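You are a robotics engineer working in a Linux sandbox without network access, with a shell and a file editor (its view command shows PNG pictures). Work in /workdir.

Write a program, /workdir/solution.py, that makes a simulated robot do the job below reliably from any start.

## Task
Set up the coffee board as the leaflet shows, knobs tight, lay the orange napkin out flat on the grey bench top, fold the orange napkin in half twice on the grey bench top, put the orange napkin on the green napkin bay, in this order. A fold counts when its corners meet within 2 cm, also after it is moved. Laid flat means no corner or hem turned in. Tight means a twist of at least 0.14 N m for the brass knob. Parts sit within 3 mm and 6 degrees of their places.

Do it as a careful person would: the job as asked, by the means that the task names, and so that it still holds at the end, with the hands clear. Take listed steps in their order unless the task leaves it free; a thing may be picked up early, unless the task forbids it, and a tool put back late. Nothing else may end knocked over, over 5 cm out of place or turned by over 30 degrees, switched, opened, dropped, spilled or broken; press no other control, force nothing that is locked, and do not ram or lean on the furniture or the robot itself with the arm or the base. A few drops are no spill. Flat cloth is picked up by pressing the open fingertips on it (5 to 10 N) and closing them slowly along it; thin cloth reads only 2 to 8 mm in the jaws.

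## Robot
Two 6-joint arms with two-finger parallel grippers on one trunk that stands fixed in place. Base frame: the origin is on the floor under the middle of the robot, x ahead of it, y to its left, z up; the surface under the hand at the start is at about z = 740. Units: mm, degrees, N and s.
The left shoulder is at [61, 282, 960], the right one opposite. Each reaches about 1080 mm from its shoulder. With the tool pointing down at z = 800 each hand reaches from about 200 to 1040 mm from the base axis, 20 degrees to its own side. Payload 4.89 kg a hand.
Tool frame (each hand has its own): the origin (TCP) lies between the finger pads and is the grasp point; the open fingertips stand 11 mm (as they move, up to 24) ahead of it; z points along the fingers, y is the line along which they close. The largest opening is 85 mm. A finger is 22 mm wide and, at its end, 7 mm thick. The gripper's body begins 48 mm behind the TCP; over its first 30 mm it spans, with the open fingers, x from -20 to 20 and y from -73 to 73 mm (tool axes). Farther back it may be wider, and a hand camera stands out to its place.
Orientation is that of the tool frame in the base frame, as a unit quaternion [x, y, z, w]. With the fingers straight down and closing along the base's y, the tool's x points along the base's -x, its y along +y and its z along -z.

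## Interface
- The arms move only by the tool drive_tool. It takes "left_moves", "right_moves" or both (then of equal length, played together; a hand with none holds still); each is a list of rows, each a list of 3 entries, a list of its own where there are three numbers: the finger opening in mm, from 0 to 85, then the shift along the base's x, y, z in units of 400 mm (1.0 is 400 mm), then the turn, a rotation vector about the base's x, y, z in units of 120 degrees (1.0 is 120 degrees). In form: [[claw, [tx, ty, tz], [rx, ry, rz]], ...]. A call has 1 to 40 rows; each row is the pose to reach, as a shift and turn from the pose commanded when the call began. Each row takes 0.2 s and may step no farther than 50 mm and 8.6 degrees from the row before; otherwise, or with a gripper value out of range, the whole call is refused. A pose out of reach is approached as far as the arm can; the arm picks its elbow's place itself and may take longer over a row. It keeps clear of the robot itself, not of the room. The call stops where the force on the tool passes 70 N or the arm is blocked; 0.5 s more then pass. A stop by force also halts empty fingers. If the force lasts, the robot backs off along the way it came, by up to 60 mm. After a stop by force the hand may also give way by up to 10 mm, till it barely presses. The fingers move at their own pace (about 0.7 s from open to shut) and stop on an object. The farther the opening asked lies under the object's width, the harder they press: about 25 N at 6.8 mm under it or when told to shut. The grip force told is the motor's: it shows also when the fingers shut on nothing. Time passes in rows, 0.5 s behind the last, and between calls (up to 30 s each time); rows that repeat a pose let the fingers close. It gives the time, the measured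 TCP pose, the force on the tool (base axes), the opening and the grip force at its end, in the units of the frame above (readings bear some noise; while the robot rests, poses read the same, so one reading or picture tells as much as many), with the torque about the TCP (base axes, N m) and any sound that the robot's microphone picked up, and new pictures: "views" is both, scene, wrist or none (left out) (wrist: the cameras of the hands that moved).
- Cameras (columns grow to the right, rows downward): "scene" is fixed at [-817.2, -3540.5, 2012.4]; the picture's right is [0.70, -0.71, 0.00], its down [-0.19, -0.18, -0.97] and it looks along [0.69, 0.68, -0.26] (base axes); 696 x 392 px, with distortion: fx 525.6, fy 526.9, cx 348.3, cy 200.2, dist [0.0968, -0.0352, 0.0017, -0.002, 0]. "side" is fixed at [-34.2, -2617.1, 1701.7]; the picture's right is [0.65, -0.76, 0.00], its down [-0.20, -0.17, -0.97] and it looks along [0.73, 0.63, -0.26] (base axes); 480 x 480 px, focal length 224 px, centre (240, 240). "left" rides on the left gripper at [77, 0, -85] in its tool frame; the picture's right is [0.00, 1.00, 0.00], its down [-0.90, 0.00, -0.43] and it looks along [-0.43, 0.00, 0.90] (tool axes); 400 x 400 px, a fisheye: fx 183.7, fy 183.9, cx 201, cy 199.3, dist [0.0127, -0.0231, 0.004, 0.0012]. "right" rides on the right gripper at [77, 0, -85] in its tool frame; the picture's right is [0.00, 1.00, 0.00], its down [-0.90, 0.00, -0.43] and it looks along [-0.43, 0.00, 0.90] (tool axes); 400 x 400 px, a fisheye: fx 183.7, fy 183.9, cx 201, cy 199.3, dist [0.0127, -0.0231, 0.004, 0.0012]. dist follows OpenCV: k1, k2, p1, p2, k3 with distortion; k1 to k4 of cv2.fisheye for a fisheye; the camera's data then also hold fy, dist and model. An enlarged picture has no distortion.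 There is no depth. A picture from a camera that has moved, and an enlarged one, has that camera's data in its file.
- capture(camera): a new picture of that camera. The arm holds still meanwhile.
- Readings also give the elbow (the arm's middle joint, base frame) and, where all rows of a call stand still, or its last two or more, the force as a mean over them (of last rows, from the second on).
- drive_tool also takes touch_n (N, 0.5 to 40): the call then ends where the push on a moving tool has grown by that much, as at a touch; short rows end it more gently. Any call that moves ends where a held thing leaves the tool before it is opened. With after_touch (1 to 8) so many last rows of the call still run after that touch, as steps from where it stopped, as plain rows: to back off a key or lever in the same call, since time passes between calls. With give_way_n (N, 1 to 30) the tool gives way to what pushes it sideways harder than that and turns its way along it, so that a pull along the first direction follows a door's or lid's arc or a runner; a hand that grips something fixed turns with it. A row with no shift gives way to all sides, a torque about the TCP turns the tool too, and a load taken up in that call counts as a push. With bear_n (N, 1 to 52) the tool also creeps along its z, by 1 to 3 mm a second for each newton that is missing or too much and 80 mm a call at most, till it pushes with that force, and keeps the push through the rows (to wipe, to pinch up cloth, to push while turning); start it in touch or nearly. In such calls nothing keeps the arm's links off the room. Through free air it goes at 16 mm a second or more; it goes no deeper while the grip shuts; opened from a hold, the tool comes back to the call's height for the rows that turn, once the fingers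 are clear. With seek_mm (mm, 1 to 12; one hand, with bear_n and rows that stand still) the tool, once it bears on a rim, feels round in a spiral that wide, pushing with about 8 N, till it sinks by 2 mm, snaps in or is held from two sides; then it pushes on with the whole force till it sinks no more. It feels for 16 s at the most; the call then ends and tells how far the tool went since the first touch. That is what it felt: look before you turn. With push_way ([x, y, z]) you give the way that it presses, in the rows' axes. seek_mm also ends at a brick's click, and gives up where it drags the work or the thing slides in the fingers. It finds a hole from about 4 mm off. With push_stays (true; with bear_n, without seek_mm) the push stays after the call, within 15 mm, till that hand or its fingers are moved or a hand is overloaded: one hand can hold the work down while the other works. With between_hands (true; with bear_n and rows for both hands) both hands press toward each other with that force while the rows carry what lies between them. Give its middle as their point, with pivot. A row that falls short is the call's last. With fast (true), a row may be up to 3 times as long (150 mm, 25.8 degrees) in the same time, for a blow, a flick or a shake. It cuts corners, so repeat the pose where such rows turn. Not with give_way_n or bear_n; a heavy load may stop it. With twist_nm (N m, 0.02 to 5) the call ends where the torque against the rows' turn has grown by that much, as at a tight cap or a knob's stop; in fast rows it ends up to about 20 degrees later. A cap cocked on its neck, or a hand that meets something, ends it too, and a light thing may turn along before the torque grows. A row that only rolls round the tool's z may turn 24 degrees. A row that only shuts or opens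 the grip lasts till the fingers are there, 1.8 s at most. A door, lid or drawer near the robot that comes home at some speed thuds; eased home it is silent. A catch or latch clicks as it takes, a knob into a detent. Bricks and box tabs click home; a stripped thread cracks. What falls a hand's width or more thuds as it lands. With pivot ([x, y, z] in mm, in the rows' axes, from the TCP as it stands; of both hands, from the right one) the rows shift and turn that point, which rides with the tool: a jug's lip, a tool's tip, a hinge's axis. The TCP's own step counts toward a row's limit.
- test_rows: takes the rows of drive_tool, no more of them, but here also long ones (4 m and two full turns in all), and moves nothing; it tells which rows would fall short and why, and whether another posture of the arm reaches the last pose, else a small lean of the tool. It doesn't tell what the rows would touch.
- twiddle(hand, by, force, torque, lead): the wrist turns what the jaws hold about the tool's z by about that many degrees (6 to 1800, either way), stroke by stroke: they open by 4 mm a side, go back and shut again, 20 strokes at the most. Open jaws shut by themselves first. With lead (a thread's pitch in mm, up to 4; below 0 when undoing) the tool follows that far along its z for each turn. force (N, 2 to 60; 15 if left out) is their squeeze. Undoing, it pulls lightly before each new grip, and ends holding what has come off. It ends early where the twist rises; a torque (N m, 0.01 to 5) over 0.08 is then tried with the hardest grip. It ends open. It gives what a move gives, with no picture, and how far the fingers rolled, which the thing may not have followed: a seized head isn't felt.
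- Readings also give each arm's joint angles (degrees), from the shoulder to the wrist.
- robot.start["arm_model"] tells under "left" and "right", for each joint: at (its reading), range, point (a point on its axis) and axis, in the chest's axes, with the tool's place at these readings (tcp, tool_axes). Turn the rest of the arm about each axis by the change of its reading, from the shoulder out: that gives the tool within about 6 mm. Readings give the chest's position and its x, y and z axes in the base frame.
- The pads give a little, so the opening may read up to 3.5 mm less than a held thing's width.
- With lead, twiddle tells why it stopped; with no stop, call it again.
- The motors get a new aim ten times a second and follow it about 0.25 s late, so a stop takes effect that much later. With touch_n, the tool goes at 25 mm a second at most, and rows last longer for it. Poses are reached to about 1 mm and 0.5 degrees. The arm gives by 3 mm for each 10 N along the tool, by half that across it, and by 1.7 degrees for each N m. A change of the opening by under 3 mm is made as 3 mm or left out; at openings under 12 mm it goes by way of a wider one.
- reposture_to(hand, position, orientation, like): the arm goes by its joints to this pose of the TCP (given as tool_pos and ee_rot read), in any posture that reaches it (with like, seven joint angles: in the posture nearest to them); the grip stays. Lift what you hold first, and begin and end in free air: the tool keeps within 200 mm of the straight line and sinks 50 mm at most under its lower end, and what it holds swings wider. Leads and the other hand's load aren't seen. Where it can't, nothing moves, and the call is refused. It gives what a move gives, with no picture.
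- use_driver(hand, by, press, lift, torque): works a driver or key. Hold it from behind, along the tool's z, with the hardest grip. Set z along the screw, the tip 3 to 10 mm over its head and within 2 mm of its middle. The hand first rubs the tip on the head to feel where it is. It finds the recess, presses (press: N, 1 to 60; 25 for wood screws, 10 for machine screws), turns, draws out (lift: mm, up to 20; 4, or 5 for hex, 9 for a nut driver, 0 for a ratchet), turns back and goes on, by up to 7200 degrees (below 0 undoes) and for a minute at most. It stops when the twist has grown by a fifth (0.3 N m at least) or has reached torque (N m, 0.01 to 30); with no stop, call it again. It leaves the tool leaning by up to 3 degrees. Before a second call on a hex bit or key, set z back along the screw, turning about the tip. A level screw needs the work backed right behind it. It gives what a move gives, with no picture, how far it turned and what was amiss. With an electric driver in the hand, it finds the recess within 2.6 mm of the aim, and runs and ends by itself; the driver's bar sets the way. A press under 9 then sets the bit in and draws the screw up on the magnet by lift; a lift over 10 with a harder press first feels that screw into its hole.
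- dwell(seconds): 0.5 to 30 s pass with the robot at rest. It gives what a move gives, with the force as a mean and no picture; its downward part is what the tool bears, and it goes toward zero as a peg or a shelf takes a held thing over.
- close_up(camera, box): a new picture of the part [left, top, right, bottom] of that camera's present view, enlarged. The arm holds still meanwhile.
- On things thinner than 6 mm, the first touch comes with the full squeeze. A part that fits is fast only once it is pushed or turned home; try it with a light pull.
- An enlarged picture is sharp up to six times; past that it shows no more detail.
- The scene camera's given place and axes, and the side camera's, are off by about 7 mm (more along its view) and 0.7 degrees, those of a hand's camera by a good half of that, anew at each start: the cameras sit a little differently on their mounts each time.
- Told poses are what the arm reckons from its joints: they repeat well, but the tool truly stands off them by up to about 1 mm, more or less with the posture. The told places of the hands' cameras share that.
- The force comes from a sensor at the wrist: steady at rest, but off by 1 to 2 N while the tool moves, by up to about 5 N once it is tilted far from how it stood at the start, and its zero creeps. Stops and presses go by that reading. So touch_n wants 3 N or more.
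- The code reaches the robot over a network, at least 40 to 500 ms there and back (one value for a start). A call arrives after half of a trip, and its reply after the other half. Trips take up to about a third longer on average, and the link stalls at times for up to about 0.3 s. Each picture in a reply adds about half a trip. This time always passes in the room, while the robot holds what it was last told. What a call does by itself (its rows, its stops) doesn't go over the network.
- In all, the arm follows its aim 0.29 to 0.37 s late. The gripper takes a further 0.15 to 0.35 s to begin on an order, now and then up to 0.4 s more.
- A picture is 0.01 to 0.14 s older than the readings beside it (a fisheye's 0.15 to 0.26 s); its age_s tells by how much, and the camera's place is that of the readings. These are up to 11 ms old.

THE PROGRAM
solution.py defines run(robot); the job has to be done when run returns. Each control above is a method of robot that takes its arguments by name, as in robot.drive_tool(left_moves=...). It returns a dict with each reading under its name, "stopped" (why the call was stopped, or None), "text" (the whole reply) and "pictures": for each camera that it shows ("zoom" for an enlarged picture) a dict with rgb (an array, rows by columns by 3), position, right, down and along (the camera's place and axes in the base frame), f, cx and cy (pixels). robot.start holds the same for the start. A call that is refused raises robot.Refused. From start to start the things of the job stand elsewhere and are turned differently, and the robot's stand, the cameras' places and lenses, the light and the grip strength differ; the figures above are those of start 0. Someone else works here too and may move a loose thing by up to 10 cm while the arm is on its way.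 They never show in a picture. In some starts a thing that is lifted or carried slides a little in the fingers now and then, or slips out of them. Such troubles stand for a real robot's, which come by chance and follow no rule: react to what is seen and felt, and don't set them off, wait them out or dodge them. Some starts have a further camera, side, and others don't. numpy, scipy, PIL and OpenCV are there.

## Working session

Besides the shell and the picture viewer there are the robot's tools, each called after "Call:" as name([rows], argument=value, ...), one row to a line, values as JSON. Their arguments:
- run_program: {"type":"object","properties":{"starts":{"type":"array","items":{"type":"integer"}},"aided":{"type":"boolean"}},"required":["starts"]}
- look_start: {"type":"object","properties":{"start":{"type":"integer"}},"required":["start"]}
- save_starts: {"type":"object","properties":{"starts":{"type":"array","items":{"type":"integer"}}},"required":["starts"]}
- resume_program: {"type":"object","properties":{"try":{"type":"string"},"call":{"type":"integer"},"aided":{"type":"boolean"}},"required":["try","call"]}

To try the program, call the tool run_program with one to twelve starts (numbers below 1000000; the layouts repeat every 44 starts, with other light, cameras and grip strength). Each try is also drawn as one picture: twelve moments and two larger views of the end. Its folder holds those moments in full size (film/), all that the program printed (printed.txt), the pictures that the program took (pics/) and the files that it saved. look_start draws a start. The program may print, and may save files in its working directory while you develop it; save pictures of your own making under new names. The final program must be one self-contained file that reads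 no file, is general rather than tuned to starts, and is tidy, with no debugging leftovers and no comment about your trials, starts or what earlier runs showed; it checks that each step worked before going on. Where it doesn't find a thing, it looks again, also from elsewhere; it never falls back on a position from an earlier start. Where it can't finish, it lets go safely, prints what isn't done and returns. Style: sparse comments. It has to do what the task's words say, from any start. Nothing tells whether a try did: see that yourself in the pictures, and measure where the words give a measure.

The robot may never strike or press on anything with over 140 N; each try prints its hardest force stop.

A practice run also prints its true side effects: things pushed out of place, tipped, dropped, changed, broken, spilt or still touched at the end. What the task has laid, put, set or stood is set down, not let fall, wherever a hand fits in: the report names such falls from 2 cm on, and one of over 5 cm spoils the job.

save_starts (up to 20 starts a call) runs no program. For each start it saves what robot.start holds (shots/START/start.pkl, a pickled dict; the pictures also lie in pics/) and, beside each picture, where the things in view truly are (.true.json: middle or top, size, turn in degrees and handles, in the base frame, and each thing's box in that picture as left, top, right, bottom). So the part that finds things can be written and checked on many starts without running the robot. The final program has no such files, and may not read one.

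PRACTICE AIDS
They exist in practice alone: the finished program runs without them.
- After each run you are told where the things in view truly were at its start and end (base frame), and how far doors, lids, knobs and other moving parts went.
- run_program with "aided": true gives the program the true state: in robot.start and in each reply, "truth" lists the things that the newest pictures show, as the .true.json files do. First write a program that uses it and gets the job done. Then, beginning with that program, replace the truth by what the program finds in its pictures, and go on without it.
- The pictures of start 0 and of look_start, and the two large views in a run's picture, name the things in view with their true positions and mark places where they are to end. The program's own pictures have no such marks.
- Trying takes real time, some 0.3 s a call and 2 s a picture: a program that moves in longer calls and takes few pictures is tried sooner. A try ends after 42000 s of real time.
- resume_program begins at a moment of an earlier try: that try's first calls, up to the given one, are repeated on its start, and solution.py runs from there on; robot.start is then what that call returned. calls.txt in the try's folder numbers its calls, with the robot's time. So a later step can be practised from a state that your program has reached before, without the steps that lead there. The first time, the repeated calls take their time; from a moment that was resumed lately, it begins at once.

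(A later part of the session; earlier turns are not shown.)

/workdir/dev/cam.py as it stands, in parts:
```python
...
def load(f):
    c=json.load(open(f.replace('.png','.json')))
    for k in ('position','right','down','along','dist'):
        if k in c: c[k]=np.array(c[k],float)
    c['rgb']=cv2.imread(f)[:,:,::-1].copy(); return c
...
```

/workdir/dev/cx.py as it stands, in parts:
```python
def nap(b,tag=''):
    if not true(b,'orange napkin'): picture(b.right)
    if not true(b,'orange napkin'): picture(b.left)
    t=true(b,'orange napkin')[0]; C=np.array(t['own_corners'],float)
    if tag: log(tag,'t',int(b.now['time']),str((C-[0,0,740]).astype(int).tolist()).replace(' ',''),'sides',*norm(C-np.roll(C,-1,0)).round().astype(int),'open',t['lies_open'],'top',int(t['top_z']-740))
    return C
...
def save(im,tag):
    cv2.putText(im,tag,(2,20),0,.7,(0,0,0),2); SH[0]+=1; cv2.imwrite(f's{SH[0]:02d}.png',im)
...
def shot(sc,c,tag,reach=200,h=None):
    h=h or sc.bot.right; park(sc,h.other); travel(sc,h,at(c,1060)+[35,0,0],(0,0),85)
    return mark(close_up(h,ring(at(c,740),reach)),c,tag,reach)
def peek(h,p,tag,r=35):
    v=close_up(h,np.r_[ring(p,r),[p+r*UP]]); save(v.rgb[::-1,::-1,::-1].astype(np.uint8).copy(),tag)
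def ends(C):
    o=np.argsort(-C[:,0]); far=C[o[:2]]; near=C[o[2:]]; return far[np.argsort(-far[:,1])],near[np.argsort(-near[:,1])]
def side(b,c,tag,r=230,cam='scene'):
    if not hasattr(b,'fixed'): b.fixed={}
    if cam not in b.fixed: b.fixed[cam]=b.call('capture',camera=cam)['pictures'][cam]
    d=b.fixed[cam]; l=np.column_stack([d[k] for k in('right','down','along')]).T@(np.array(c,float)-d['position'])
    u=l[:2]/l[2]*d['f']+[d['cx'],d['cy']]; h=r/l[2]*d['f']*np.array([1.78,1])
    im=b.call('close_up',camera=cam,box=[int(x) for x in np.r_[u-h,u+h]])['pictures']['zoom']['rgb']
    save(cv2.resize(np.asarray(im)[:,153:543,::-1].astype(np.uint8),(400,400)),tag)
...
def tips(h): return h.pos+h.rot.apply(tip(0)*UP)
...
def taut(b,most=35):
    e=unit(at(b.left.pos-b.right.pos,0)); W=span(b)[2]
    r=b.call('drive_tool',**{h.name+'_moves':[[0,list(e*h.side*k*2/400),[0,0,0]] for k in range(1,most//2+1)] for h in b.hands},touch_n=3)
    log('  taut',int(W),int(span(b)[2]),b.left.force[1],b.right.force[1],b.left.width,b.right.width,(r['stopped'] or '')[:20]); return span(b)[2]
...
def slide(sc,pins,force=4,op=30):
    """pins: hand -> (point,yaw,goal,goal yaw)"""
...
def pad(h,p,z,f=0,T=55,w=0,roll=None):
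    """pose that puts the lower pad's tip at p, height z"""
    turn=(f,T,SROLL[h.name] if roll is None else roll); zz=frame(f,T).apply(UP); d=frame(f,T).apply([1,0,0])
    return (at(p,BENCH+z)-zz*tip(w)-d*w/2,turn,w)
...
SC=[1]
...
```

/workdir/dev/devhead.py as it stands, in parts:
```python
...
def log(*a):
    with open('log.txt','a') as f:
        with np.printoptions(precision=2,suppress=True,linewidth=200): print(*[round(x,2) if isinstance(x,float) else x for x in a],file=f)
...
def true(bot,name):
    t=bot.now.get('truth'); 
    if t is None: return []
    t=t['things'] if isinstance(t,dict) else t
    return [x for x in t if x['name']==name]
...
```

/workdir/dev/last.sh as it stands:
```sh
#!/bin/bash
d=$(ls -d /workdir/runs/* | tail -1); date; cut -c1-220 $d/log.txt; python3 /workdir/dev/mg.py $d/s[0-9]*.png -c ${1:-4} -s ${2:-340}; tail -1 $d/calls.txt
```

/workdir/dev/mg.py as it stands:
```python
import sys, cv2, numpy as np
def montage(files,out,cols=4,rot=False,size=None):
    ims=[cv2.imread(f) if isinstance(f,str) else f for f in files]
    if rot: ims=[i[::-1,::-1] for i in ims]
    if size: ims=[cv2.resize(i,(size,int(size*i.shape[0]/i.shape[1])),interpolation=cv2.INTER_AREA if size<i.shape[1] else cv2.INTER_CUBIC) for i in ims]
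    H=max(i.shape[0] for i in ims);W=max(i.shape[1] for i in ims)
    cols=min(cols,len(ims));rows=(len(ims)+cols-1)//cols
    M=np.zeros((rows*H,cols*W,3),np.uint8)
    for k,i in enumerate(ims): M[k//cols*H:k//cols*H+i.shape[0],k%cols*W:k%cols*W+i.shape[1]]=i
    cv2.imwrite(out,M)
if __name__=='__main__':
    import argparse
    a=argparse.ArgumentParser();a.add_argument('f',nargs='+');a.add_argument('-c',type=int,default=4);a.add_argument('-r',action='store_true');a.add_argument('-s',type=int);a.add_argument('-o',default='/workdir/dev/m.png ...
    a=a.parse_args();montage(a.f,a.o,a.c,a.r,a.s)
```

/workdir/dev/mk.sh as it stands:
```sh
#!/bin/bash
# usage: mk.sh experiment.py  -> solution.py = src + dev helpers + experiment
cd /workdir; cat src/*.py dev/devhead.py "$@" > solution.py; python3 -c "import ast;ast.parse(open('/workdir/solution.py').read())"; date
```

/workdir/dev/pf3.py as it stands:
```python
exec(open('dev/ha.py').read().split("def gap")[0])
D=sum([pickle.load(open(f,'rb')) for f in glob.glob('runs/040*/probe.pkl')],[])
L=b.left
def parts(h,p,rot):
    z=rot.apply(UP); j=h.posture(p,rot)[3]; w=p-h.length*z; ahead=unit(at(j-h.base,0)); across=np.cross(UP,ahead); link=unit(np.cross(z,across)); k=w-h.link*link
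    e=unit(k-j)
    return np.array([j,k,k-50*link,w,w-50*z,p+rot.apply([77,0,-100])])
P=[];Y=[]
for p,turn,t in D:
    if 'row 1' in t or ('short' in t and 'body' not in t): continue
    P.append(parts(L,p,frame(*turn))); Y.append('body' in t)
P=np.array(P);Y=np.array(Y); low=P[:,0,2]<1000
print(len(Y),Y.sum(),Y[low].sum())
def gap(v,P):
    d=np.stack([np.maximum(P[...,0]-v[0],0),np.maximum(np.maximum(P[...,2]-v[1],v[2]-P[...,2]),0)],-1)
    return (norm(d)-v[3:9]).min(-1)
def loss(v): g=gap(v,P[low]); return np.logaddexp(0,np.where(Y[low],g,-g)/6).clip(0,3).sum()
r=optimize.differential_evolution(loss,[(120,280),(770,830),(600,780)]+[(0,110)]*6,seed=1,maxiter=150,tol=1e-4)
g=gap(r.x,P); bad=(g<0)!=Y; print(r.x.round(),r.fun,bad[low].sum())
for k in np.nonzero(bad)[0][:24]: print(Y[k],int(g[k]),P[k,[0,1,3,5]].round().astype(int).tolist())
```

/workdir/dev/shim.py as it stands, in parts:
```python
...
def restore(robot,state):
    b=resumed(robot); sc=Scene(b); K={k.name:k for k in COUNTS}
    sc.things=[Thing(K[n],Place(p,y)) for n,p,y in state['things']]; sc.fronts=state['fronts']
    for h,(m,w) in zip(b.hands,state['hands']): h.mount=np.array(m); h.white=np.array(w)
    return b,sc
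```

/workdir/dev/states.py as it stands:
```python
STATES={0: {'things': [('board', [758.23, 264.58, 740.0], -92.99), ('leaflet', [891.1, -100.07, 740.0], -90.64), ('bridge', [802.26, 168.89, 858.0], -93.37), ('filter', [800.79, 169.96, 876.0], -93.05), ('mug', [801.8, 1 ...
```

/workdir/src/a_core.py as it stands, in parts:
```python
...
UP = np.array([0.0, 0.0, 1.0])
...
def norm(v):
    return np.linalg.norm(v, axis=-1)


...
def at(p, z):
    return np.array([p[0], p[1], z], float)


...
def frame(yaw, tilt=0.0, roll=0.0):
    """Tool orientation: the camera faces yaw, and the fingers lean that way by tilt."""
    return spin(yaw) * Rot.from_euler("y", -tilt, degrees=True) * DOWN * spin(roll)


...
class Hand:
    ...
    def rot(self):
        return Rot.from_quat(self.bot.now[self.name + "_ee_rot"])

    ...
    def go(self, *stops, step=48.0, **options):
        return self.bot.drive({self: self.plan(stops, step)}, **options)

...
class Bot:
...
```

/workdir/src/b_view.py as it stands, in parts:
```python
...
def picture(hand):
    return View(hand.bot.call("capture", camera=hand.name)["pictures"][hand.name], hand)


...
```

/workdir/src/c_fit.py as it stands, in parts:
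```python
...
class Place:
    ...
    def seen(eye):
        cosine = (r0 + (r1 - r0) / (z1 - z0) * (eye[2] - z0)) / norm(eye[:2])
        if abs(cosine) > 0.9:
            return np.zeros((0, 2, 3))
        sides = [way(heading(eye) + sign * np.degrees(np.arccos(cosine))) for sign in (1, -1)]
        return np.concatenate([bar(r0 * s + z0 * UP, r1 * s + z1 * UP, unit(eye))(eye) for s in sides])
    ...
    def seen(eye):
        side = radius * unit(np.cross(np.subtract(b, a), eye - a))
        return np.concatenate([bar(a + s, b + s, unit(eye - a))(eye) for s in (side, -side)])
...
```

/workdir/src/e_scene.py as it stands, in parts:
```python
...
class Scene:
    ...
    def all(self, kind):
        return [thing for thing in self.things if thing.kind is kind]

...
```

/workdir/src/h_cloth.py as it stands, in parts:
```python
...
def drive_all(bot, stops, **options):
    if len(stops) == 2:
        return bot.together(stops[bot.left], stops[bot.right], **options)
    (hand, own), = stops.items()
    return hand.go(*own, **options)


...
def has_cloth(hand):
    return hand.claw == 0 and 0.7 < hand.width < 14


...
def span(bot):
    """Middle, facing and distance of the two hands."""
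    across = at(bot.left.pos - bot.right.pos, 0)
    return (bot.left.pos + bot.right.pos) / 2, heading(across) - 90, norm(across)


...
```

```bash
cd /workdir && cat dev/pf4.py dev/ha.py; ls runs | tail -5; cat runs/041*/log.txt; tail -5 runs/041*/trace.txt | cut -c1-400
```

```text
exec(open('dev/pf3.py').read().split("P=[];Y")[0]); exec(open('dev/cx.py').read())
v=np.array([137,795,780,107,72,29,87,82,74.])
def gap(P):
    d=np.stack([np.maximum(P[...,0]-v[0],0),np.maximum(np.maximum(P[...,2]-v[1],v[2]-P[...,2]),0)],-1)
    return (norm(d)-v[3:9]).min(-1)
fs=(-90,-75,-60,-45,-25,0,25,45,60,75,90); print(fs)
for T in (40,50,60):
  for y in (-200,-70,0,70,135,200,275):
    o=[]
    for f in fs:
        p,turn,_=pad(L,(405,y),-32,f,T,46,90); s,roll,bend,j=L.posture(p,frame(*turn)); o.append(f"{gap(parts(L,p,frame(*turn)))  :4.0f}/{s:4.0f}/{bend:3.0f}")
    print(T,f'{y:4d}',*o)
import sys; sys.path.insert(0,'dev')
import pickle,glob,numpy as np
src=''.join(open(f).read() for f in sorted(glob.glob('src/*.py')))+open('dev/devhead.py').read()
exec(src)
class Rb: start=pickle.load(open('shots/11/start.pkl','rb'))
b=Bot(Rb)
def gap(c,F,W,t,op=38,z=0):
    P={h:(fingertips(at(c,0)+h.side*W/2*way(F+90),z,t,F+h.side*90),(F+h.side*90,t)) for h in b.hands}
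    return hands_apart(P,op),min(h.posture(P[h][0],frame(*P[h][1]))[0] for h in b.hands),max(abs(h.posture(P[h][0],frame(*P[h][1]))[1]) for h in b.hands)
if __name__=='__main__':
  for c in ((580,0),(680,-130),(450,-60)):
    print(c)
    for W,t in ((245,0),(112,0),(112,-8),(112,-15)):
        print(W,t,[(F,)+tuple(int(x) for x in gap(c,F,W,t)) for F in (-90,-60,-45,-30,0,30,45,60,90)])
038_start11
039_start11
040_start11
040_start12
041_start11
start t 1150 [[463,139,1],[708,107,19],[699,-143,12],[469,-119,1]] sides 248 250 232 258 open 0.89 top 21
  slide [array([0.4, 1.7, 4.8]), array([1.2, 2.5, 3.9])] None
slid t 1167 [[406,77,1],[649,40,24],[641,-208,12],[407,-180,-14]] sides 247 248 237 257 open 0.87 top 24
  under None [(array([378.,  50., 760.]), array([-0.8,  0.6, -0.2])), (array([ 378., -192.,  755.]), array([-0.1,  0.4,  2. ]))]
  scoop None [(0.0, array([-0.5,  0.5, -0.3]), [[-4.0, 16.0, -1.0]]), (0.0, array([ 0.3, -0.1,  1.8]), [[7.0, -18.0, -1.0]])]
8 t=1174.6 rt=37 close_up {'camera': 'left', 'box': [126, 118, 232, 225]}  
9 t=1174.6 rt=38 close_up {'camera': 'right', 'box': [167, 209, 247, 289]}  
10 t=1180.5 rt=50 drive_tool {} left [407.8, 79.4, 760.0] w=0.0 F=[-0.5, 0.5, -0.3] right [407.3, -161.9, 760.0] w=0.0 F=[0.3, -0.1, 1.8]  []
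11 t=1180.5 rt=52 close_up {'camera': 'left', 'box': [150, 186, 253, 289]}  
12 t=1180.5 rt=56 close_up {'camera': 'right', 'box': [139, 174, 246, 281]}  
```

```bash
cd /workdir && python3 dev/pf4.py; cat dev/p1.py; cat dev/pf3.py; python3 - <<'E'
import json,glob
r=[]
for n in range(44):
    f=glob.glob(f'shots/{n}/*.true.json')+glob.glob(f'shots/{n}/*/*.true.json')
    d={}
    for x in f:
        t=json.load(open(x)); t=t['things'] if isinstance(t,dict) else t
        for k in t: d[k['name']]=k
    g=lambda k:[int(v) for v in d[k].get('centre',d[k].get('middle',[0,0]))[:2]] if k in d else None
    print(n,g('coffee board'),g('orange napkin'),g('post holder'),g('leaflet'),end=' | ' if n%2==0 else '\n')
E
```

```text
(-90, -75, -60, -45, -25, 0, 25, 45, 60, 75, 90)
40 -200  145/ 255/-29  112/ 245/-20   83/ 244/ -8   58/ 252/  4   40/ 275/ 20   44/ 269/ 34   79/ 213/ 40   98/ 161/ 38   98/ 122/ 34  105/  89/ 28  118/  63/ 21
40  -70  134/ 148/-34  101/ 134/-26   73/ 131/-15   50/ 137/ -3   31/ 157/ 14   34/ 197/ 31   68/ 249/ 39   98/ 286/ 39   98/ 247/ 36  105/ 212/ 30  118/ 184/ 24
40    0  130/  96/-37   93/  79/-31   65/  73/-20   43/  78/ -8   26/  96/ 10   28/ 135/ 29   60/ 185/ 39   98/ 234/ 40   98/ 273/ 37  105/ 277/ 32  118/ 247/ 26
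40   70  119/  50/-39   84/  28/-35   57/  19/-26   35/  22/-14   18/  39/  4   21/  75/ 25   50/ 122/ 38   91/ 169/ 40   98/ 208/ 38  105/ 246/ 34  118/ 278/ 28
40  135  105/  17/-40   64/ -12/-38   34/ -26/-32   19/ -26/-22   12/ -12/ -3   15/  23/ 20   41/  67/ 36   80/ 111/ 40   98/ 149/ 39  105/ 188/ 36  118/ 222/ 31
40  200   99/  -3/-39   56/ -41/-40   19/ -65/-37   -5/ -70/-30  -12/ -57/-12    7/ -25/ 14   31/  17/ 32   68/  57/ 39   98/  93/ 40  105/ 132/ 37  118/ 168/ 33
40  275   99/  -6/-36   60/ -53/-39   26/ -91/-40   -3/-109/-37  -30/-102/-25  -26/ -71/  2   13/ -33/ 26   53/   3/ 37   88/  35/ 40  105/  73/ 39  118/ 110/ 36
50 -200  136/ 242/-37   97/ 232/-25   59/ 231/-10   27/ 241/  5   -4/ 270/ 25   -4/ 268/ 43   43/ 205/ 50   82/ 139/ 46   88/  90/ 40   99/  49/ 32  117/  19/ 24
50  -70  120/ 136/-44   83/ 123/-34   48/ 120/-20   18/ 128/ -3  -12/ 154/ 18  -14/ 200/ 40   30/ 257/ 50   82/ 268/ 48   88/ 218/ 43   99/ 175/ 36  117/ 141/ 28
50    0  112/  83/-48   73/  68/-40   41/  64/-27   11/  71/-10  -17/  94/ 13  -20/ 139/ 37   21/ 192/ 49   75/ 251/ 49   88/ 286/ 44   99/ 241/ 38  117/ 205/ 30
50   70   94/  38/-50   49/  16/-45   23/  11/-35    4/  17/-19  -22/  39/  6  -27/  81/ 33   10/ 130/ 48   64/ 184/ 50   88/ 233/ 46   99/ 280/ 40  117/ 269/ 33
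50  135   85/   9/-50   28/ -26/-49  -11/ -36/-43  -27/ -30/-30  -28/  -9/ -4  -33/  31/ 27   -1/  76/ 46   51/ 124/ 50   88/ 171/ 48   99/ 219/ 42  117/ 261/ 36
50  200   85/  -2/-47   29/ -53/-50  -20/ -79/-49  -55/ -74/-41  -62/ -51/-17  -39/ -13/ 19  -13/  29/ 43   36/  69/ 50   83/ 112/ 49   99/ 160/ 45  117/ 205/ 39
50  275   90/   5/-42   45/ -54/-47    7/-105/-50  -26/-123/-49  -67/ -95/-36  -72/ -56/  3  -25/ -16/ 35   16/  16/ 48   63/  51/ 50   99/  96/ 48  117/ 143/ 43
60 -200  138/ 244/-45   95/ 233/-30   52/ 232/-13   12/ 244/  6  -30/ 278/ 30  -53/ 258/ 52    8/ 195/ 60   41/ 114/ 54   80/  57/ 46   95/  10/ 36  117/ -23/ 26
60  -70  117/ 137/-54   79/ 128/-42   41/ 125/-24    4/ 134/ -4  -35/ 165/ 22  -59/ 215/ 49   -8/ 267/ 60   41/ 246/ 56   80/ 186/ 49   95/ 137/ 40  117/  99/ 30
60    0   96/  81/-58   63/  73/-49   31/  72/-33   -2/  80/-13  -38/ 108/ 16  -62/ 156/ 45  -20/ 203/ 60   41/ 271/ 57   80/ 256/ 51   95/ 204/ 42  117/ 164/ 33
60   70   73/  34/-60   19/  18/-56   -2/  21/-44  -10/  30/-24  -42/  55/  7  -65/ 102/ 41  -33/ 144/ 58   38/ 202/ 59   80/ 261/ 53   95/ 271/ 45  117/ 228/ 36
60  135   71/  10/-58   -4/ -31/-60  -52/ -28/-54  -58/ -13/-38  -47/  11/ -5  -67/  55/ 34  -47/  95/ 56   23/ 140/ 60   80/ 197/ 55   95/ 254/ 48  117/ 287/ 39
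60  200   77/   9/-53   10/ -55/-58  -51/ -82/-60  -98/ -60/-53  -95/ -26/-23  -68/  15/ 24  -59/  53/ 53    4/  85/ 60   65/ 135/ 57   95/ 192/ 51  117/ 243/ 43
60  275   83/  26/-46   32/ -42/-52   -3/-106/-57  -36/-129/-60 -103/ -69/-51  -94/ -23/  4  -62/  15/ 45  -21/  36/ 59   41/  69/ 60   95/ 124/ 55  117/ 179/ 48
def run(robot):
    b=Bot(robot); L,R=b.hands; R.go(((430,-570,1010),)); D=[]; rng=np.random.default_rng(int(L.pos[0]*10))
    for f0 in (-90,-45,0,50):
        L.go(((560,100,950),(f0,20,90 if f0>-60 else -90 if 0 else 90)))
        for k in range(110):
            f=f0+rng.uniform(-24,24); T=rng.uniform(25,80); X=rng.choice([395,410,410,460,510]); y=rng.uniform(-200,330); z=rng.choice([-30,-30,10,120,260])
            p,turn,_=pad(L,(X,y),z,f,T,42,90)
            rows=[[42,list((q-L.pos)/400),list((frame(*turn)*L.rot.inv()).as_rotvec(degrees=True)/120)] for q in (p*[0,1,1]+[560,0,60],p)]
            t=robot.test_rows(left_moves=rows)['text']; D.append((p,turn,t))
    _pickle.dump(D,open('probe.pkl','wb'))
exec(open('dev/ha.py').read().split("def gap")[0])
D=sum([pickle.load(open(f,'rb')) for f in glob.glob('runs/040*/probe.pkl')],[])
L=b.left
def parts(h,p,rot):
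    z=rot.apply(UP); j=h.posture(p,rot)[3]; w=p-h.length*z; ahead=unit(at(j-h.base,0)); across=np.cross(UP,ahead); link=unit(np.cross(z,across)); k=w-h.link*link
    e=unit(k-j)
    return np.array([j,k,k-50*link,w,w-50*z,p+rot.apply([77,0,-100])])
P=[];Y=[]
for p,turn,t in D:
    if 'row 1' in t or ('short' in t and 'body' not in t): continue
    P.append(parts(L,p,frame(*turn))); Y.append('body' in t)
P=np.array(P);Y=np.array(Y); low=P[:,0,2]<1000
print(len(Y),Y.sum(),Y[low].sum())
def gap(v,P):
    d=np.stack([np.maximum(P[...,0]-v[0],0),np.maximum(np.maximum(P[...,2]-v[1],v[2]-P[...,2]),0)],-1)
    return (norm(d)-v[3:9]).min(-1)
def loss(v): g=gap(v,P[low]); return np.logaddexp(0,np.where(Y[low],g,-g)/6).clip(0,3).sum()
r=optimize.differential_evolution(loss,[(120,280),(770,830),(600,780)]+[(0,110)]*6,seed=1,maxiter=150,tol=1e-4)
g=gap(r.x,P); bad=(g<0)!=Y; print(r.x.round(),r.fun,bad[low].sum())
for k in np.nonzero(bad)[0][:24]: print(Y[k],int(g[k]),P[k,[0,1,3,5]].round().astype(int).tolist())
0 [759, 265] [670, -99] None None | 1 [694, 332] [600, -52] None None
2 [751, 244] [630, -192] None None | 3 [706, 348] [613, -6] None None
4 [783, 249] [665, -188] None None | 5 [752, 283] [662, -117] None None
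6 [744, 375] [603, -75] None None | 7 [715, 449] [590, 62] None None
8 [703, 230] [580, -154] None None | 9 [761, 381] [600, -72] None None
10 [754, 394] [602, -31] None None | 11 [710, 403] [561, -20] None None
12 [772, 204] [657, -128] None None | 13 [723, 221] [600, -206] None None
14 [711, 326] [599, -18] None None | 15 [766, 414] [617, 22] None None
16 [718, 345] [553, -49] None None | 17 [698, 369] [564, -4] None None
18 [702, 273] [615, -65] None None | 19 [693, 238] [607, -170] None None
20 [749, 391] [650, 26] None None | 21 [696, 433] [613, -10] None None
22 [723, 378] [594, -11] None None | 23 [714, 397] [590, 12] None None
24 [749, 267] [606, -141] None None | 25 [705, 390] [597, 5] None None
26 [717, 333] [556, -26] None None | 27 [700, 322] [572, -43] None None
28 [717, 329] [570, -62] None None | 29 [702, 349] [576, -95] None None
30 [692, 470] [590, 62] None None | 31 [695, 392] [611, -23] None None
32 [717, 242] [545, -96] None None | 33 [717, 220] [619, -86] None None
34 [690, 350] [602, -32] None None | 35 [722, 315] [556, -93] None None
36 [763, 410] [640, 12] None None | 37 [750, 401] [592, 21] None None
38 [696, 296] [590, -138] None None | 39 [708, 427] [620, 7] None None
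40 [720, 391] [573, 10] None None | 41 [704, 417] [602, 67] None None
42 [710, 339] [577, -83] None None | 43 [707, 360] [594, -70] None None
```

```bash
cd /workdir && cat >> dev/cx.py <<'E'
def scoop(b,X,G,op=66,deep=-32):
    """G: hand -> (y,yaw,T,roll,(dx,dy) standoff)"""
    def P(h,d,z,w=op):
        y,f,T,roll,_=G[h]; return pad(h,np.array([X-2.5-11*abs(np.sin(np.radians(f))),y])+d,z,f,T,w,roll)
    O=np.zeros(2); S={h:np.array(G[h][4],float) for h in G}
    r=drive_all(b,{h:[P(h,S[h],60),(None,)] for h in G},step=40); log('  over',r['stopped'],[norm(h.pos-P(h,S[h],60)[0]).round() for h in G])
    r=drive_all(b,{h:[P(h,S[h],deep),(None,),P(h,O,deep),(None,),(None,)] for h in G},step=15)
    log('  under',r['stopped'],[(norm(h.pos-P(h,O,deep)[0]).round(),h.force) for h in G]); nap(b,'under')
    for h in G: peek(h,at((X-12,G[h][0]),735),'under',40)
    r=drive_all(b,{h:[P(h,O,2),(None,),(None,)] for h in G},step=8); nap(b,'risen')
    for h in G: peek(h,at((X-12,G[h][0]),745),'risen',40)
    r=drive_all(b,{h:[P(h,O,4,w) for w in (56,46,36,28,20,12,0,0,0,0)] for h in G},step=8)
    C=nap(b); log('  scoop',r['stopped'],[(h.width,h.force,(frame(*G[h][1:3]).inv().apply(C[norm(C-tips(h)).argsort()[:SC[0]]]-tips(h))).round().tolist()) for h in G])
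    for h in G: peek(h,at((X-12,G[h][0]),748),'held',40)
    return all(has_cloth(h) for h in G)
E
cat > dev/c10.py <<'E'
def run(robot):
    b,sc=restore(robot,STATES[11]); L,R=b.hands; X=425; yc=-70; c=np.array([X+130,yc,740.]); T=52
    C=nap(b,'start'); far,near=ends(C)
    slide(sc,{h:(p+[55,-h.side*30,0],0,at([X-19+55,p[1]-h.side*30-80],740),0) for h,p in zip(b.hands,near)})
    C=nap(b,'slid'); far,near=ends(C)
    G={L:(near[0,1]-18,-82,T,90,(0,42)),R:(near[1,1]+2,-50,T,-90,(-25,10))}
    drive_all(b,{h:[pad(h,(X+20,g[0]),110,g[1]/2,25,66,g[3]/2)] for h,g in G.items()})
    if not scoop(b,X,G): return
    side(b,(470,yc,770),'held',150)
E
dev/mk.sh dev/shim.py dev/states.py dev/cx.py dev/c10.py
```

```text
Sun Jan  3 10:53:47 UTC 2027
```

Call:
resume_program(try="024_start11", call=345, aided=true)

```text
start 11: the program ran to its end; ended at 1190 s after 18 calls; force stops 0; side effects: cof napkin is still touched; picture: runs/042_start11/film.png
truly, at the start (base frame, mm): coffee board middle [710.0, 403.0, 753.0], turned -92.0 degrees; stand bridge middle [789.0, -297.0, 745.0], turned -67.0 degrees; coffee dripper middle [494.0, 313.0, 771.0], turned 4.0 degrees; stand post middle [875.0, -75.0, 811.0], turned -75.0 degrees; stand post middle [889.0, -129.0, 811.0], turned -75.0 degrees; mesh filter middle [532.0, 417.0, 762.0], turned -110.0 degrees; enamel mug middle [517.0, 558.0, 770.0], turned 144.0 degrees; sugar pot middle [578.0, 654.0, 760.0], turned 146.0 degrees; milk pot middle [482.0, 159.0, 767.0], turned -42.0 degrees; small water glass middle [560.0, 229.0, 771.0], turned -94.0 degrees; sugar pot lid middle [557.0, 745.0, 752.0], turned 114.0 degrees; brass knob middle [766.0, 54.0, 748.0], turned 0.0 degrees;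 brass knob middle [632.0, -79.0, 748.0], turned -6.0 degrees; orange napkin middle [561.0, -20.0, 757.0], its own corners [[672.0, 48.0, 741.0], [658.0, -9.0, 741.0], [432.0, -57.0, 741.0], [542.0, -39.0, 767.0]], 27% lying open; grey bench top top [780.0, 200.0, 740.0], turned -90.0 degrees; green napkin bay top [714.0, 500.0, 748.0], turned -92.0 degrees
truly, at the end (base frame, mm): coffee board middle [707.0, 403.0, 753.0], turned -93.0 degrees; stand bridge middle [751.0, 308.0, 863.0], turned 88.0 degrees; coffee dripper middle [751.0, 309.0, 887.0], turned 76.0 degrees; stand post middle [749.0, 252.0, 813.0], turned -94.0 degrees; mesh filter middle [752.0, 309.0, 898.0], turned -52.0 degrees; enamel mug middle [740.0, 309.0, 778.0], turned -93.0 degrees; sugar pot middle [648.0, 375.0, 768.0], turned 145.0 degrees; milk pot middle [645.0, 310.0, 775.0], turned -14.0 degrees; small water glass middle [642.0, 248.0, 779.0], turned -36.0 degrees; sugar pot lid middle [648.0, 375.0, 793.0], turned 36.0 degrees; orange napkin middle [531.0, -74.0, 743.0], its own corners [[405.0, 63.0, 738.0], [651.0, 31.0, 764.0], [643.0, -218.0, 752.0], [424.0, -177.0, 747.0]], 88% lying open; grey bench top top [780.0, 200.0, 740.0], turned -90.0 degrees; green napkin bay top [712.0, 501.0, 748.0], turned -93.0 degrees
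```

```bash
cd /workdir && dev/last.sh 4 340
```

```text
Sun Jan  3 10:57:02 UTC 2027
start t 1150 [[463,139,1],[708,107,19],[699,-143,12],[469,-119,1]] sides 248 250 232 258 open 0.89 top 21
  slide [array([0.5, 1.3, 3.2]), array([0.5, 2.4, 3.8])] None
slid t 1167 [[408,66,1],[651,31,24],[643,-218,12],[402,-191,-18]] sides 247 249 244 258 open 0.89 top 24
  over None [np.float64(0.0), np.float64(1.0)]
  under None [(np.float64(1.0), array([-3.4,  2.2,  1.6])), (np.float64(1.0), array([-4.7,  0.5,  1.9]))]
under t 1178 [[406,54,0],[651,31,24],[643,-218,12],[413,-190,-26]] sides 247 249 235 245 open 0.88 top 24
risen t 1183 [[407,49,0],[651,31,24],[643,-218,12],[416,-188,13]] sides 246 249 229 238 open 0.88 top 32
  scoop None [(0.0, array([-0.5, -0.1, -0.4]), [[15.0, -5.0, -9.0]]), (1.2, array([1.7, 0.6, 4. ]), [[-0.0, 14.0, -4.0]])]
363 1189.8 s close_up
```

View /workdir/dev/m.png

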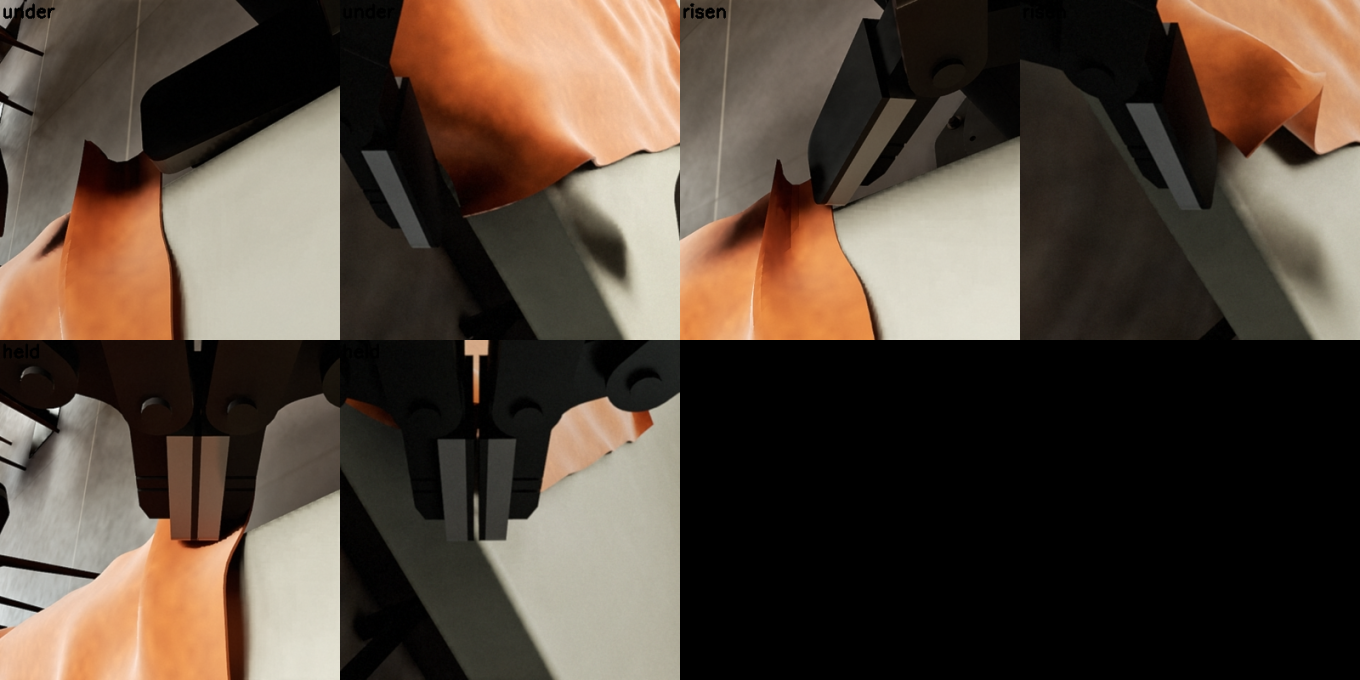

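```bash
cd /workdir
cat > dev/p1.py <<'E'
def run(robot):
    b=Bot(robot); L,R=b.hands; R.go(((430,-570,1010),)); seen={}
    for roll in (90,-90):
        L.go(((600,150,950),(0,0,0)),((600,150,950),(-90,20,roll)))
        log('roll',roll,b.now['left_joint angles'])
        for T in (45,55,65):
            for y in (60,120,180,240,290):
                o=[]
                for f in (-80,-90,-97,-105,-115):
                    p,turn,_=pad(L,(411,y),-15,f,T,46,roll)
                    rows=[[42,list((q-L.pos)/400),list((frame(*turn)*L.rot.inv()).as_rotvec(degrees=True)/120)] for q in (p*[0,1,1]+[560,0,60],p)]
                    t=robot.test_rows(left_moves=rows)['text']; k=re.sub(r'[\d.]+','#',t)
                    if k not in seen: seen[k]=len(seen); log('MSG',seen[k],t[:400])
                    n=re.findall(r'(\d+) mm',t); o.append(f'{seen[k]}:{n[0] if n else ""}'.ljust(6))
                log(T,y,*o)
E
dev/mk.sh dev/shim.py dev/states.py dev/cx.py dev/p1.py
```

```text
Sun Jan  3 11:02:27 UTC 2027
```

Call:
run_program(starts=[11])

```text
start 11: the program ran to its end; ended at 105 s after 155 calls; force stops 0; side effects: none; picture: runs/043_start11/film.png
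truly, at the start (base frame, mm): coffee board middle [710.0, 403.0, 753.0], turned -92.0 degrees; stand bridge middle [789.0, -297.0, 745.0], turned -67.0 degrees; coffee dripper middle [494.0, 313.0, 771.0], turned 4.0 degrees; stand post middle [875.0, -75.0, 811.0], turned -75.0 degrees; stand post middle [889.0, -129.0, 811.0], turned -75.0 degrees; mesh filter middle [532.0, 417.0, 762.0], turned -110.0 degrees; enamel mug middle [517.0, 558.0, 770.0], turned 144.0 degrees; sugar pot middle [578.0, 654.0, 760.0], turned 146.0 degrees; milk pot middle [482.0, 159.0, 767.0], turned -42.0 degrees; small water glass middle [560.0, 229.0, 771.0], turned -94.0 degrees; sugar pot lid middle [557.0, 745.0, 752.0], turned 114.0 degrees; brass knob middle [766.0, 54.0, 748.0], turned 0.0 degrees; brass knob middle [632.0, -79.0, 748.0], turned -6.0 degrees; orange napkin middle [561.0, -20.0, 757.0], its own corners [[672.0, 48.0, 741.0], [658.0, -9.0, 741.0], [432.0, -57.0, 741.0], [542.0, -39.0, 767.0]], 27% lying open; grey bench top top [780.0, 200.0, 740.0], turned -90.0 degrees; green napkin bay top [714.0, 500.0, 748.0], turned -92.0 degrees
truly, at the end (base frame, mm): coffee board middle [710.0, 403.0, 753.0], turned -92.0 degrees; stand bridge middle [789.0, -297.0, 745.0], turned -67.0 degrees; coffee dripper middle [494.0, 313.0, 771.0], turned 4.0 degrees; stand post middle [875.0, -75.0, 811.0], turned -75.0 degrees; stand post middle [889.0, -129.0, 811.0], turned -75.0 degrees; mesh filter middle [532.0, 417.0, 762.0], turned -110.0 degrees; enamel mug middle [517.0, 558.0, 770.0], turned 144.0 degrees; sugar pot middle [578.0, 654.0, 760.0], turned 146.0 degrees; milk pot middle [482.0, 159.0, 767.0], turned -42.0 degrees; small water glass middle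 [560.0, 229.0, 771.0], turned -94.0 degrees; sugar pot lid middle [557.0, 745.0, 752.0], turned 114.0 degrees; brass knob middle [766.0, 54.0, 748.0], turned 0.0 degrees; brass knob middle [632.0, -79.0, 748.0], turned -6.0 degrees; orange napkin middle [561.0, -20.0, 757.0], its own corners [[672.0, 48.0, 741.0], [658.0, -9.0, 741.0], [432.0, -57.0, 741.0], [542.0, -39.0, 767.0]], 27% lying open; grey bench top top [780.0, 200.0, 740.0], turned -90.0 degrees; green napkin bay top [714.0, 500.0, 748.0], turned -92.0 degrees
```

```bash
cd /workdir && d=$(ls -d runs/* | tail -1); cat $d/log.txt
```

```text
roll 90 [5.5, 15.8, 0.0, 104.0, 121.8, 70.0, -174.3]
MSG 0 every row is in reach
MSG 1 left hand would fall short: row 1, 2 (row 1: joint 6 at its end (1 is at the shoulder); short by 103.0 mm and 17.0 degrees; another posture of the arm reaches the last pose)
45 60 0:     0:     1:0    1:0    1:0   
45 120 0:     1:0    1:0    1:0    1:0   
MSG 2 left hand would fall short: row 2 (row 2: joint 6 at its end (1 is at the shoulder); short by 141.0 mm and 1.0 degrees; another posture of the arm reaches the last pose)
45 180 2:0    1:0    1:0    1:0    1:0   
45 240 1:0    1:0    1:0    1:0    1:0   
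45 290 1:0    1:0    1:0    1:0    1:0   
55 60 0:     0:     1:0    1:0    1:0   
55 120 0:     1:0    1:0    1:0    1:0   
55 180 1:0    1:0    1:0    1:0    1:0   
55 240 1:0    1:0    1:0    1:0    1:0   
55 290 1:0    1:0    1:0    1:0    1:0   
65 60 0:     1:0    1:0    1:0    1:0   
65 120 2:0    1:0    1:0    1:0    1:0   
65 180 1:0    1:0    1:0    1:0    1:0   
65 240 1:0    1:0    1:0    1:0    1:0   
65 290 1:0    1:0    1:0    1:0    1:0   
roll -90 [5.5, 15.7, 0.0, 104.2, 122.0, 69.9, 6.2]
45 60 0:     0:     0:     0:     0:    
45 120 0:     0:     0:     0:     0:    
45 180 0:     0:     0:     0:     0:    
45 240 0:     0:     0:     0:     0:    
45 290 0:     0:     0:     0:     0:    
55 60 0:     0:     0:     0:     0:    
55 120 0:     0:     0:     0:     0:    
55 180 0:     0:     0:     0:     0:    
55 240 0:     0:     0:     0:     0:    
55 290 0:     0:     0:     0:     0:    
65 60 0:     0:     0:     0:     0:    
65 120 0:     0:     0:     0:     0:    
65 180 0:     0:     0:     0:     0:    
65 240 0:     0:     0:     0:     0:    
65 290 0:     0:     0:     0:     0:    
```

```bash
cd /workdir
cat > dev/p1.py <<'E'
def run(robot):
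    b=Bot(robot); L,R=b.hands; R.go(((430,-570,1010),)); seen={}
    for roll in (-90,):
        L.go(((600,150,950),(0,0,0)),((600,150,950),(-90,20,roll)))
        for T,z,x in ((65,-32,411),(75,-32,411),(85,-32,411),(75,280,400),(50,280,400),(75,130,700),(50,12,600)):
            for y in (-120,0,120,220,300):
                o=[]
                for f in (-68,-76,-84,-92):
                    p,turn,_=pad(L,(x,y),z,f,T,46,roll)
                    rows=[[42,list((q-L.pos)/400),list((frame(*turn)*L.rot.inv()).as_rotvec(degrees=True)/120)] for q in (p*[0,1,1]+[560,0,60],p)]
                    t=robot.test_rows(left_moves=rows)['text']; k=re.sub(r'[\d.]+','#',t)
                    if k not in seen: seen[k]=len(seen); log('MSG',seen[k],t[:400])
                    n=re.findall(r'by ([\d.]+) mm',t); o.append(f'{seen[k]}:{n[0] if n else ""}'.ljust(7))
                log(T,z,x,y,*o)
E
dev/mk.sh dev/shim.py dev/states.py dev/cx.py dev/p1.py
```

```text
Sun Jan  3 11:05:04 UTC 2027
```

Call:
run_program(starts=[11], aided=true)

```text
start 11: the program ran to its end; ended at 87 s after 142 calls; force stops 0; side effects: none; picture: runs/044_start11/film.png
truly, at the start (base frame, mm): coffee board middle [710.0, 403.0, 753.0], turned -92.0 degrees; stand bridge middle [789.0, -297.0, 745.0], turned -67.0 degrees; coffee dripper middle [494.0, 313.0, 771.0], turned 4.0 degrees; stand post middle [875.0, -75.0, 811.0], turned -75.0 degrees; stand post middle [889.0, -129.0, 811.0], turned -75.0 degrees; mesh filter middle [532.0, 417.0, 762.0], turned -110.0 degrees; enamel mug middle [517.0, 558.0, 770.0], turned 144.0 degrees; sugar pot middle [578.0, 654.0, 760.0], turned 146.0 degrees; milk pot middle [482.0, 159.0, 767.0], turned -42.0 degrees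; small water glass middle [560.0, 229.0, 771.0], turned -94.0 degrees; sugar pot lid middle [557.0, 745.0, 752.0], turned 114.0 degrees; brass knob middle [766.0, 54.0, 748.0], turned 0.0 degrees; brass knob middle [632.0, -79.0, 748.0], turned -6.0 degrees; orange napkin middle [561.0, -20.0, 757.0], its own corners [[672.0, 48.0, 741.0], [658.0, -9.0, 741.0], [432.0, -57.0, 741.0], [542.0, -39.0, 767.0]], 27% lying open; grey bench top top [780.0, 200.0, 740.0], turned -90.0 degrees; green napkin bay top [714.0, 500.0, 748.0], turned -92.0 degrees
truly, at the end (base frame, mm): coffee board middle [710.0, 403.0, 753.0], turned -92.0 degrees; stand bridge middle [789.0, -297.0, 745.0], turned -67.0 degrees; coffee dripper middle [494.0, 313.0, 771.0], turned 4.0 degrees; stand post middle [875.0, -75.0, 811.0], turned -75.0 degrees; stand post middle [889.0, -129.0, 811.0], turned -75.0 degrees; mesh filter middle [532.0, 417.0, 762.0], turned -110.0 degrees; enamel mug middle [517.0, 558.0, 770.0], turned 144.0 degrees; sugar pot middle [578.0, 654.0, 760.0], turned 146.0 degrees; milk pot middle [482.0, 159.0, 767.0], turned -42.0 degrees; small water glass middle [560.0, 229.0, 771.0], turned -94.0 degrees; sugar pot lid middle [557.0, 745.0, 752.0], turned 114.0 degrees; brass knob middle [766.0, 54.0, 748.0], turned 0.0 degrees; brass knob middle [632.0, -79.0, 748.0], turned -6.0 degrees; orange napkin middle [561.0, -20.0, 757.0], its own corners [[672.0, 48.0, 741.0], [658.0, -9.0, 741.0], [432.0, -57.0, 741.0], [542.0, -39.0, 767.0]], 27% lying open; grey bench top top [780.0, 200.0, 740.0], turned -90.0 degrees; green napkin bay top [714.0, 500.0, 748.0], turned -92.0 degrees
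```

```bash
cd /workdir && d=$(ls -d runs/* | tail -1); cat $d/log.txt
```

```text
MSG 0 every row is in reach
65 -32 411 -120 0:      0:      0:      0:     
65 -32 411 0 0:      0:      0:      0:     
MSG 1 left hand would fall short: row 2 (row 2: the arm would meet the robot's body; short by 15.0 mm and 0.0 degrees; no clear posture reaches the last pose from here; it does with the tool turned by [-11.0, 0.0, -10.0] degrees about the base axes)
65 -32 411 120 1:15.0  0:      0:      0:     
MSG 2 left hand would fall short: row 2 (row 2: the arm would meet the robot's body; short by 18.0 mm and 0.0 degrees; no clear posture reaches the last pose from here; it does with the tool turned by [-14.0, -6.0, 0.0] degrees about the base axes)
65 -32 411 220 2:18.0  0:      0:      0:     
65 -32 411 300 0:      0:      0:      0:     
75 -32 411 -120 0:      0:      0:      0:     
75 -32 411 0 0:      0:      0:      0:     
75 -32 411 120 2:29.0  2:6.0   0:      0:     
75 -32 411 220 0:      0:      0:      0:     
75 -32 411 300 0:      0:      0:      0:     
85 -32 411 -120 0:      0:      0:      0:     
MSG 3 left hand would fall short: row 2 (row 2: joint 4 at its end (1 is at the shoulder); short by 63.0 mm and 1.0 degrees; another posture of the arm reaches the last pose)
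85 -32 411 0 3:63.0  0:      0:      0:     
MSG 4 left hand would fall short: row 2 (row 2: the arm would meet the robot's body; short by 8.0 mm and 0.0 degrees; no clear posture reaches the last pose from here; it does with the tool turned by [-10.0, -3.0, -11.0] degrees about the base axes)
85 -32 411 120 4:8.0   0:      0:      0:     
85 -32 411 220 0:      0:      0:      0:     
85 -32 411 300 0:      0:      0:      0:     
75 280 400 -120 0:      0:      0:      0:     
75 280 400 0 0:      0:      0:      0:     
75 280 400 120 0:      0:      0:      0:     
75 280 400 220 0:      0:      0:      0:     
75 280 400 300 0:      0:      0:      0:     
50 280 400 -120 0:      0:      0:      0:     
50 280 400 0 0:      0:      0:      0:     
50 280 400 120 0:      0:      0:      0:     
50 280 400 220 0:      0:      0:      0:     
50 280 400 300 0:      0:      0:      0:     
75 130 700 -120 0:      0:      0:      0:     
75 130 700 0 0:      0:      0:      0:     
75 130 700 120 0:      0:      0:      0:     
75 130 700 220 0:      0:      0:      0:     
75 130 700 300 0:      0:      0:      0:     
50 12 600 -120 0:      0:      0:      0:     
50 12 600 0 0:      0:      0:      0:     
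50 12 600 120 0:      0:      0:      0:     
50 12 600 220 0:      0:      0:      0:     
50 12 600 300 0:      0:      0:      0:     
```

```bash
cd /workdir
cat >> dev/cx.py <<'E'
def P2(h,p,z,T=66,w=0,f=82): return pad(h,p,z,-h.side*f,T,w,-h.side*90)
def scoop(b,X,ys,T=66,op=54,deep=-32,ins=28,look=1):
    x=X-13.5; P=lambda h,dy,z,w=op:P2(h,(x,ys[h]+h.side*dy),z,T,w)
    r=drive_all(b,{h:[P(h,25,50),(None,)] for h in ys},step=40)
    r=drive_all(b,{h:[P(h,25,deep),P(h,-ins,deep),(None,),(None,)] for h in ys},step=15)
    log('  under',r['stopped'],[(norm(h.pos-P(h,-ins,deep)[0]).round(),h.force) for h in ys]); nap(b,'under')
    r=drive_all(b,{h:[P(h,-ins,0),(None,),(None,)] for h in ys},step=8); nap(b,'risen')
    for h in ys: look and peek(h,at((X-12,ys[h]),750),'risen',40)
    r=drive_all(b,{h:[P(h,-ins,2,w) for w in (44,36,28,20,12,0,0,0,0)] for h in ys},step=8)
    C=nap(b); log('  scoop',r['stopped'],[(h.width,h.force,(frame(*h.turn[:2]).inv().apply(C[norm(C-tips(h)).argsort()[:SC[0]]]-tips(h))).round().tolist()) for h in ys])
    for h in ys: look and peek(h,at((X-12,ys[h]),750),'held',40)
    return all(has_cloth(h) for h in ys)
def pair(b,stops,W,step=30,w=0,**o):
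    """stops: (x,y,height,tilt)"""
    return drive_all(b,{h:[P2(h,(x,y+h.side*W/2),z,T,w) for x,y,z,T in stops] for h in b.hands},step=step,**o)
def raw(h,tag='hand'): save(picture(h).rgb[::-1,::-1,::-1].astype(np.uint8).copy(),tag)
E
cat > dev/c10.py <<'E'
def run(robot):
    b,sc=restore(robot,STATES[11]); L,R=b.hands; X=425; yc=-10; T=66
    C=nap(b,'start'); far,near=ends(C)
    slide(sc,{h:(p+[55,-h.side*30,0],0,at([X-18+55,p[1]-h.side*30-20],740),0) for h,p in zip(b.hands,near)})
    C=nap(b,'slid'); far,near=ends(C)
    ys={L:near[0,1],R:near[1,1]}
    drive_all(b,{h:[pad(h,(X+10,y+h.side*25),110,-h.side*41,25,54,-h.side*45)] for h,y in ys.items()})
    if not scoop(b,X,ys): return
    side(b,(470,yc,770),'held',150)
    y=np.mean(list(ys.values())); W=ys[L]-ys[R]-56
    pair(b,[(X+10,y,60,T)]*2,W); W+=-span(b)[2]+taut(b)-4
    pair(b,[(X+80,y,180,T),(X+110,y,285,T),(X-30,y,285,T),(X-35,y,215,T),(X-35,y,215,T)],W); C=nap(b,'hang'); side(b,(420,yc,840),'hang',170)
    pair(b,[(X+20,y,205,T),(X+100,y,160,T),(X+150,y,115,T),(X+150,y,115,T)],W,step=25); C=nap(b,'laid'); side(b,(500,yc,800),'laid',150)
    low=np.argsort(C[:,2])[:2]; over=np.hypot(X-C[low,0],740-C[low,2]).mean()*np.sign(X-C[low,0].mean()); log('over',over)
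    dx=over-15
    pair(b,[(X+150+dx,y,115,T)]*2,W,step=10); C=nap(b,'pulled')
    pair(b,[(X+110,y,115,T),(X+50,y,80,T),(X+50,y,80,T)],W,step=25); C=nap(b,'half'); y+=C[low,1].mean()-(C[:,1].sum()-C[low,1].sum())/2
    for h in b.hands: raw(h)
    dx=C[low,0].mean()-(C[:,0].sum()-C[low,0].sum())/2+50
    pair(b,[(X+dx+15,y,45,T),(X+dx,y,14,T),(X+dx,y,14,T)],W,step=15); nap(b,'placed'); side(b,(470,yc,770),'placed',130)
    pair(b,[(X+dx,y,14,T)]*4,W,w=16); pair(b,[(X+dx,y,24,T)]*2,W+100,w=16,step=10); nap(b,'free'); side(b,(470,yc,770),'out',130)
    drive_all(b,{h:[(h.pos+80*UP,),(h.pos+150*UP,(0,0,0))] for h in b.hands}); shot(sc,(X+60,yc,740),'fold1',170)
E
dev/mk.sh dev/shim.py dev/states.py dev/cx.py dev/c10.py
```

```text
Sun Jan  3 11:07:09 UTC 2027
```

Call:
resume_program(try="024_start11", call=345, aided=true)

```text
start 11: the program ran to its end; ended at 1232 s after 37 calls; force stops 0; side effects: none; picture: runs/045_start11/film.png
truly, at the start (base frame, mm): coffee board middle [710.0, 403.0, 753.0], turned -92.0 degrees; stand bridge middle [789.0, -297.0, 745.0], turned -67.0 degrees; coffee dripper middle [494.0, 313.0, 771.0], turned 4.0 degrees; stand post middle [875.0, -75.0, 811.0], turned -75.0 degrees; stand post middle [889.0, -129.0, 811.0], turned -75.0 degrees; mesh filter middle [532.0, 417.0, 762.0], turned -110.0 degrees; enamel mug middle [517.0, 558.0, 770.0], turned 144.0 degrees; sugar pot middle [578.0, 654.0, 760.0], turned 146.0 degrees; milk pot middle [482.0, 159.0, 767.0], turned -42.0 degrees; small water glass middle [560.0, 229.0, 771.0], turned -94.0 degrees; sugar pot lid middle [557.0, 745.0, 752.0], turned 114.0 degrees; brass knob middle [766.0, 54.0, 748.0], turned 0.0 degrees; brass knob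 middle [632.0, -79.0, 748.0], turned -6.0 degrees; orange napkin middle [561.0, -20.0, 757.0], its own corners [[672.0, 48.0, 741.0], [658.0, -9.0, 741.0], [432.0, -57.0, 741.0], [542.0, -39.0, 767.0]], 27% lying open; grey bench top top [780.0, 200.0, 740.0], turned -90.0 degrees; green napkin bay top [714.0, 500.0, 748.0], turned -92.0 degrees
truly, at the end (base frame, mm): coffee board middle [707.0, 403.0, 753.0], turned -93.0 degrees; stand bridge middle [751.0, 308.0, 863.0], turned 88.0 degrees; coffee dripper middle [751.0, 309.0, 887.0], turned 76.0 degrees; stand post middle [753.0, 366.0, 813.0], turned -3.0 degrees; stand post middle [749.0, 252.0, 813.0], turned -94.0 degrees; mesh filter middle [752.0, 309.0, 898.0], turned -52.0 degrees; enamel mug middle [740.0, 309.0, 778.0], turned -93.0 degrees; sugar pot middle [648.0, 375.0, 768.0], turned 145.0 degrees; milk pot middle [645.0, 310.0, 775.0], turned -14.0 degrees; small water glass middle [642.0, 248.0, 779.0], turned -36.0 degrees; sugar pot lid middle [648.0, 375.0, 793.0], turned 36.0 degrees; brass knob middle [753.0, 366.0, 876.0], turned -11.0 degrees; brass knob middle [749.0, 252.0, 876.0], turned 34.0 degrees; orange napkin middle [492.0, -21.0, 745.0], its own corners [[439.0, 78.0, 742.0], [438.0, 102.0, 741.0], [429.0, -152.0, 741.0], [433.0, -126.0, 742.0]], 46% lying open; grey bench top top [780.0, 200.0, 740.0], turned -90.0 degrees; green napkin bay top [712.0, 501.0, 748.0], turned -93.0 degrees
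```

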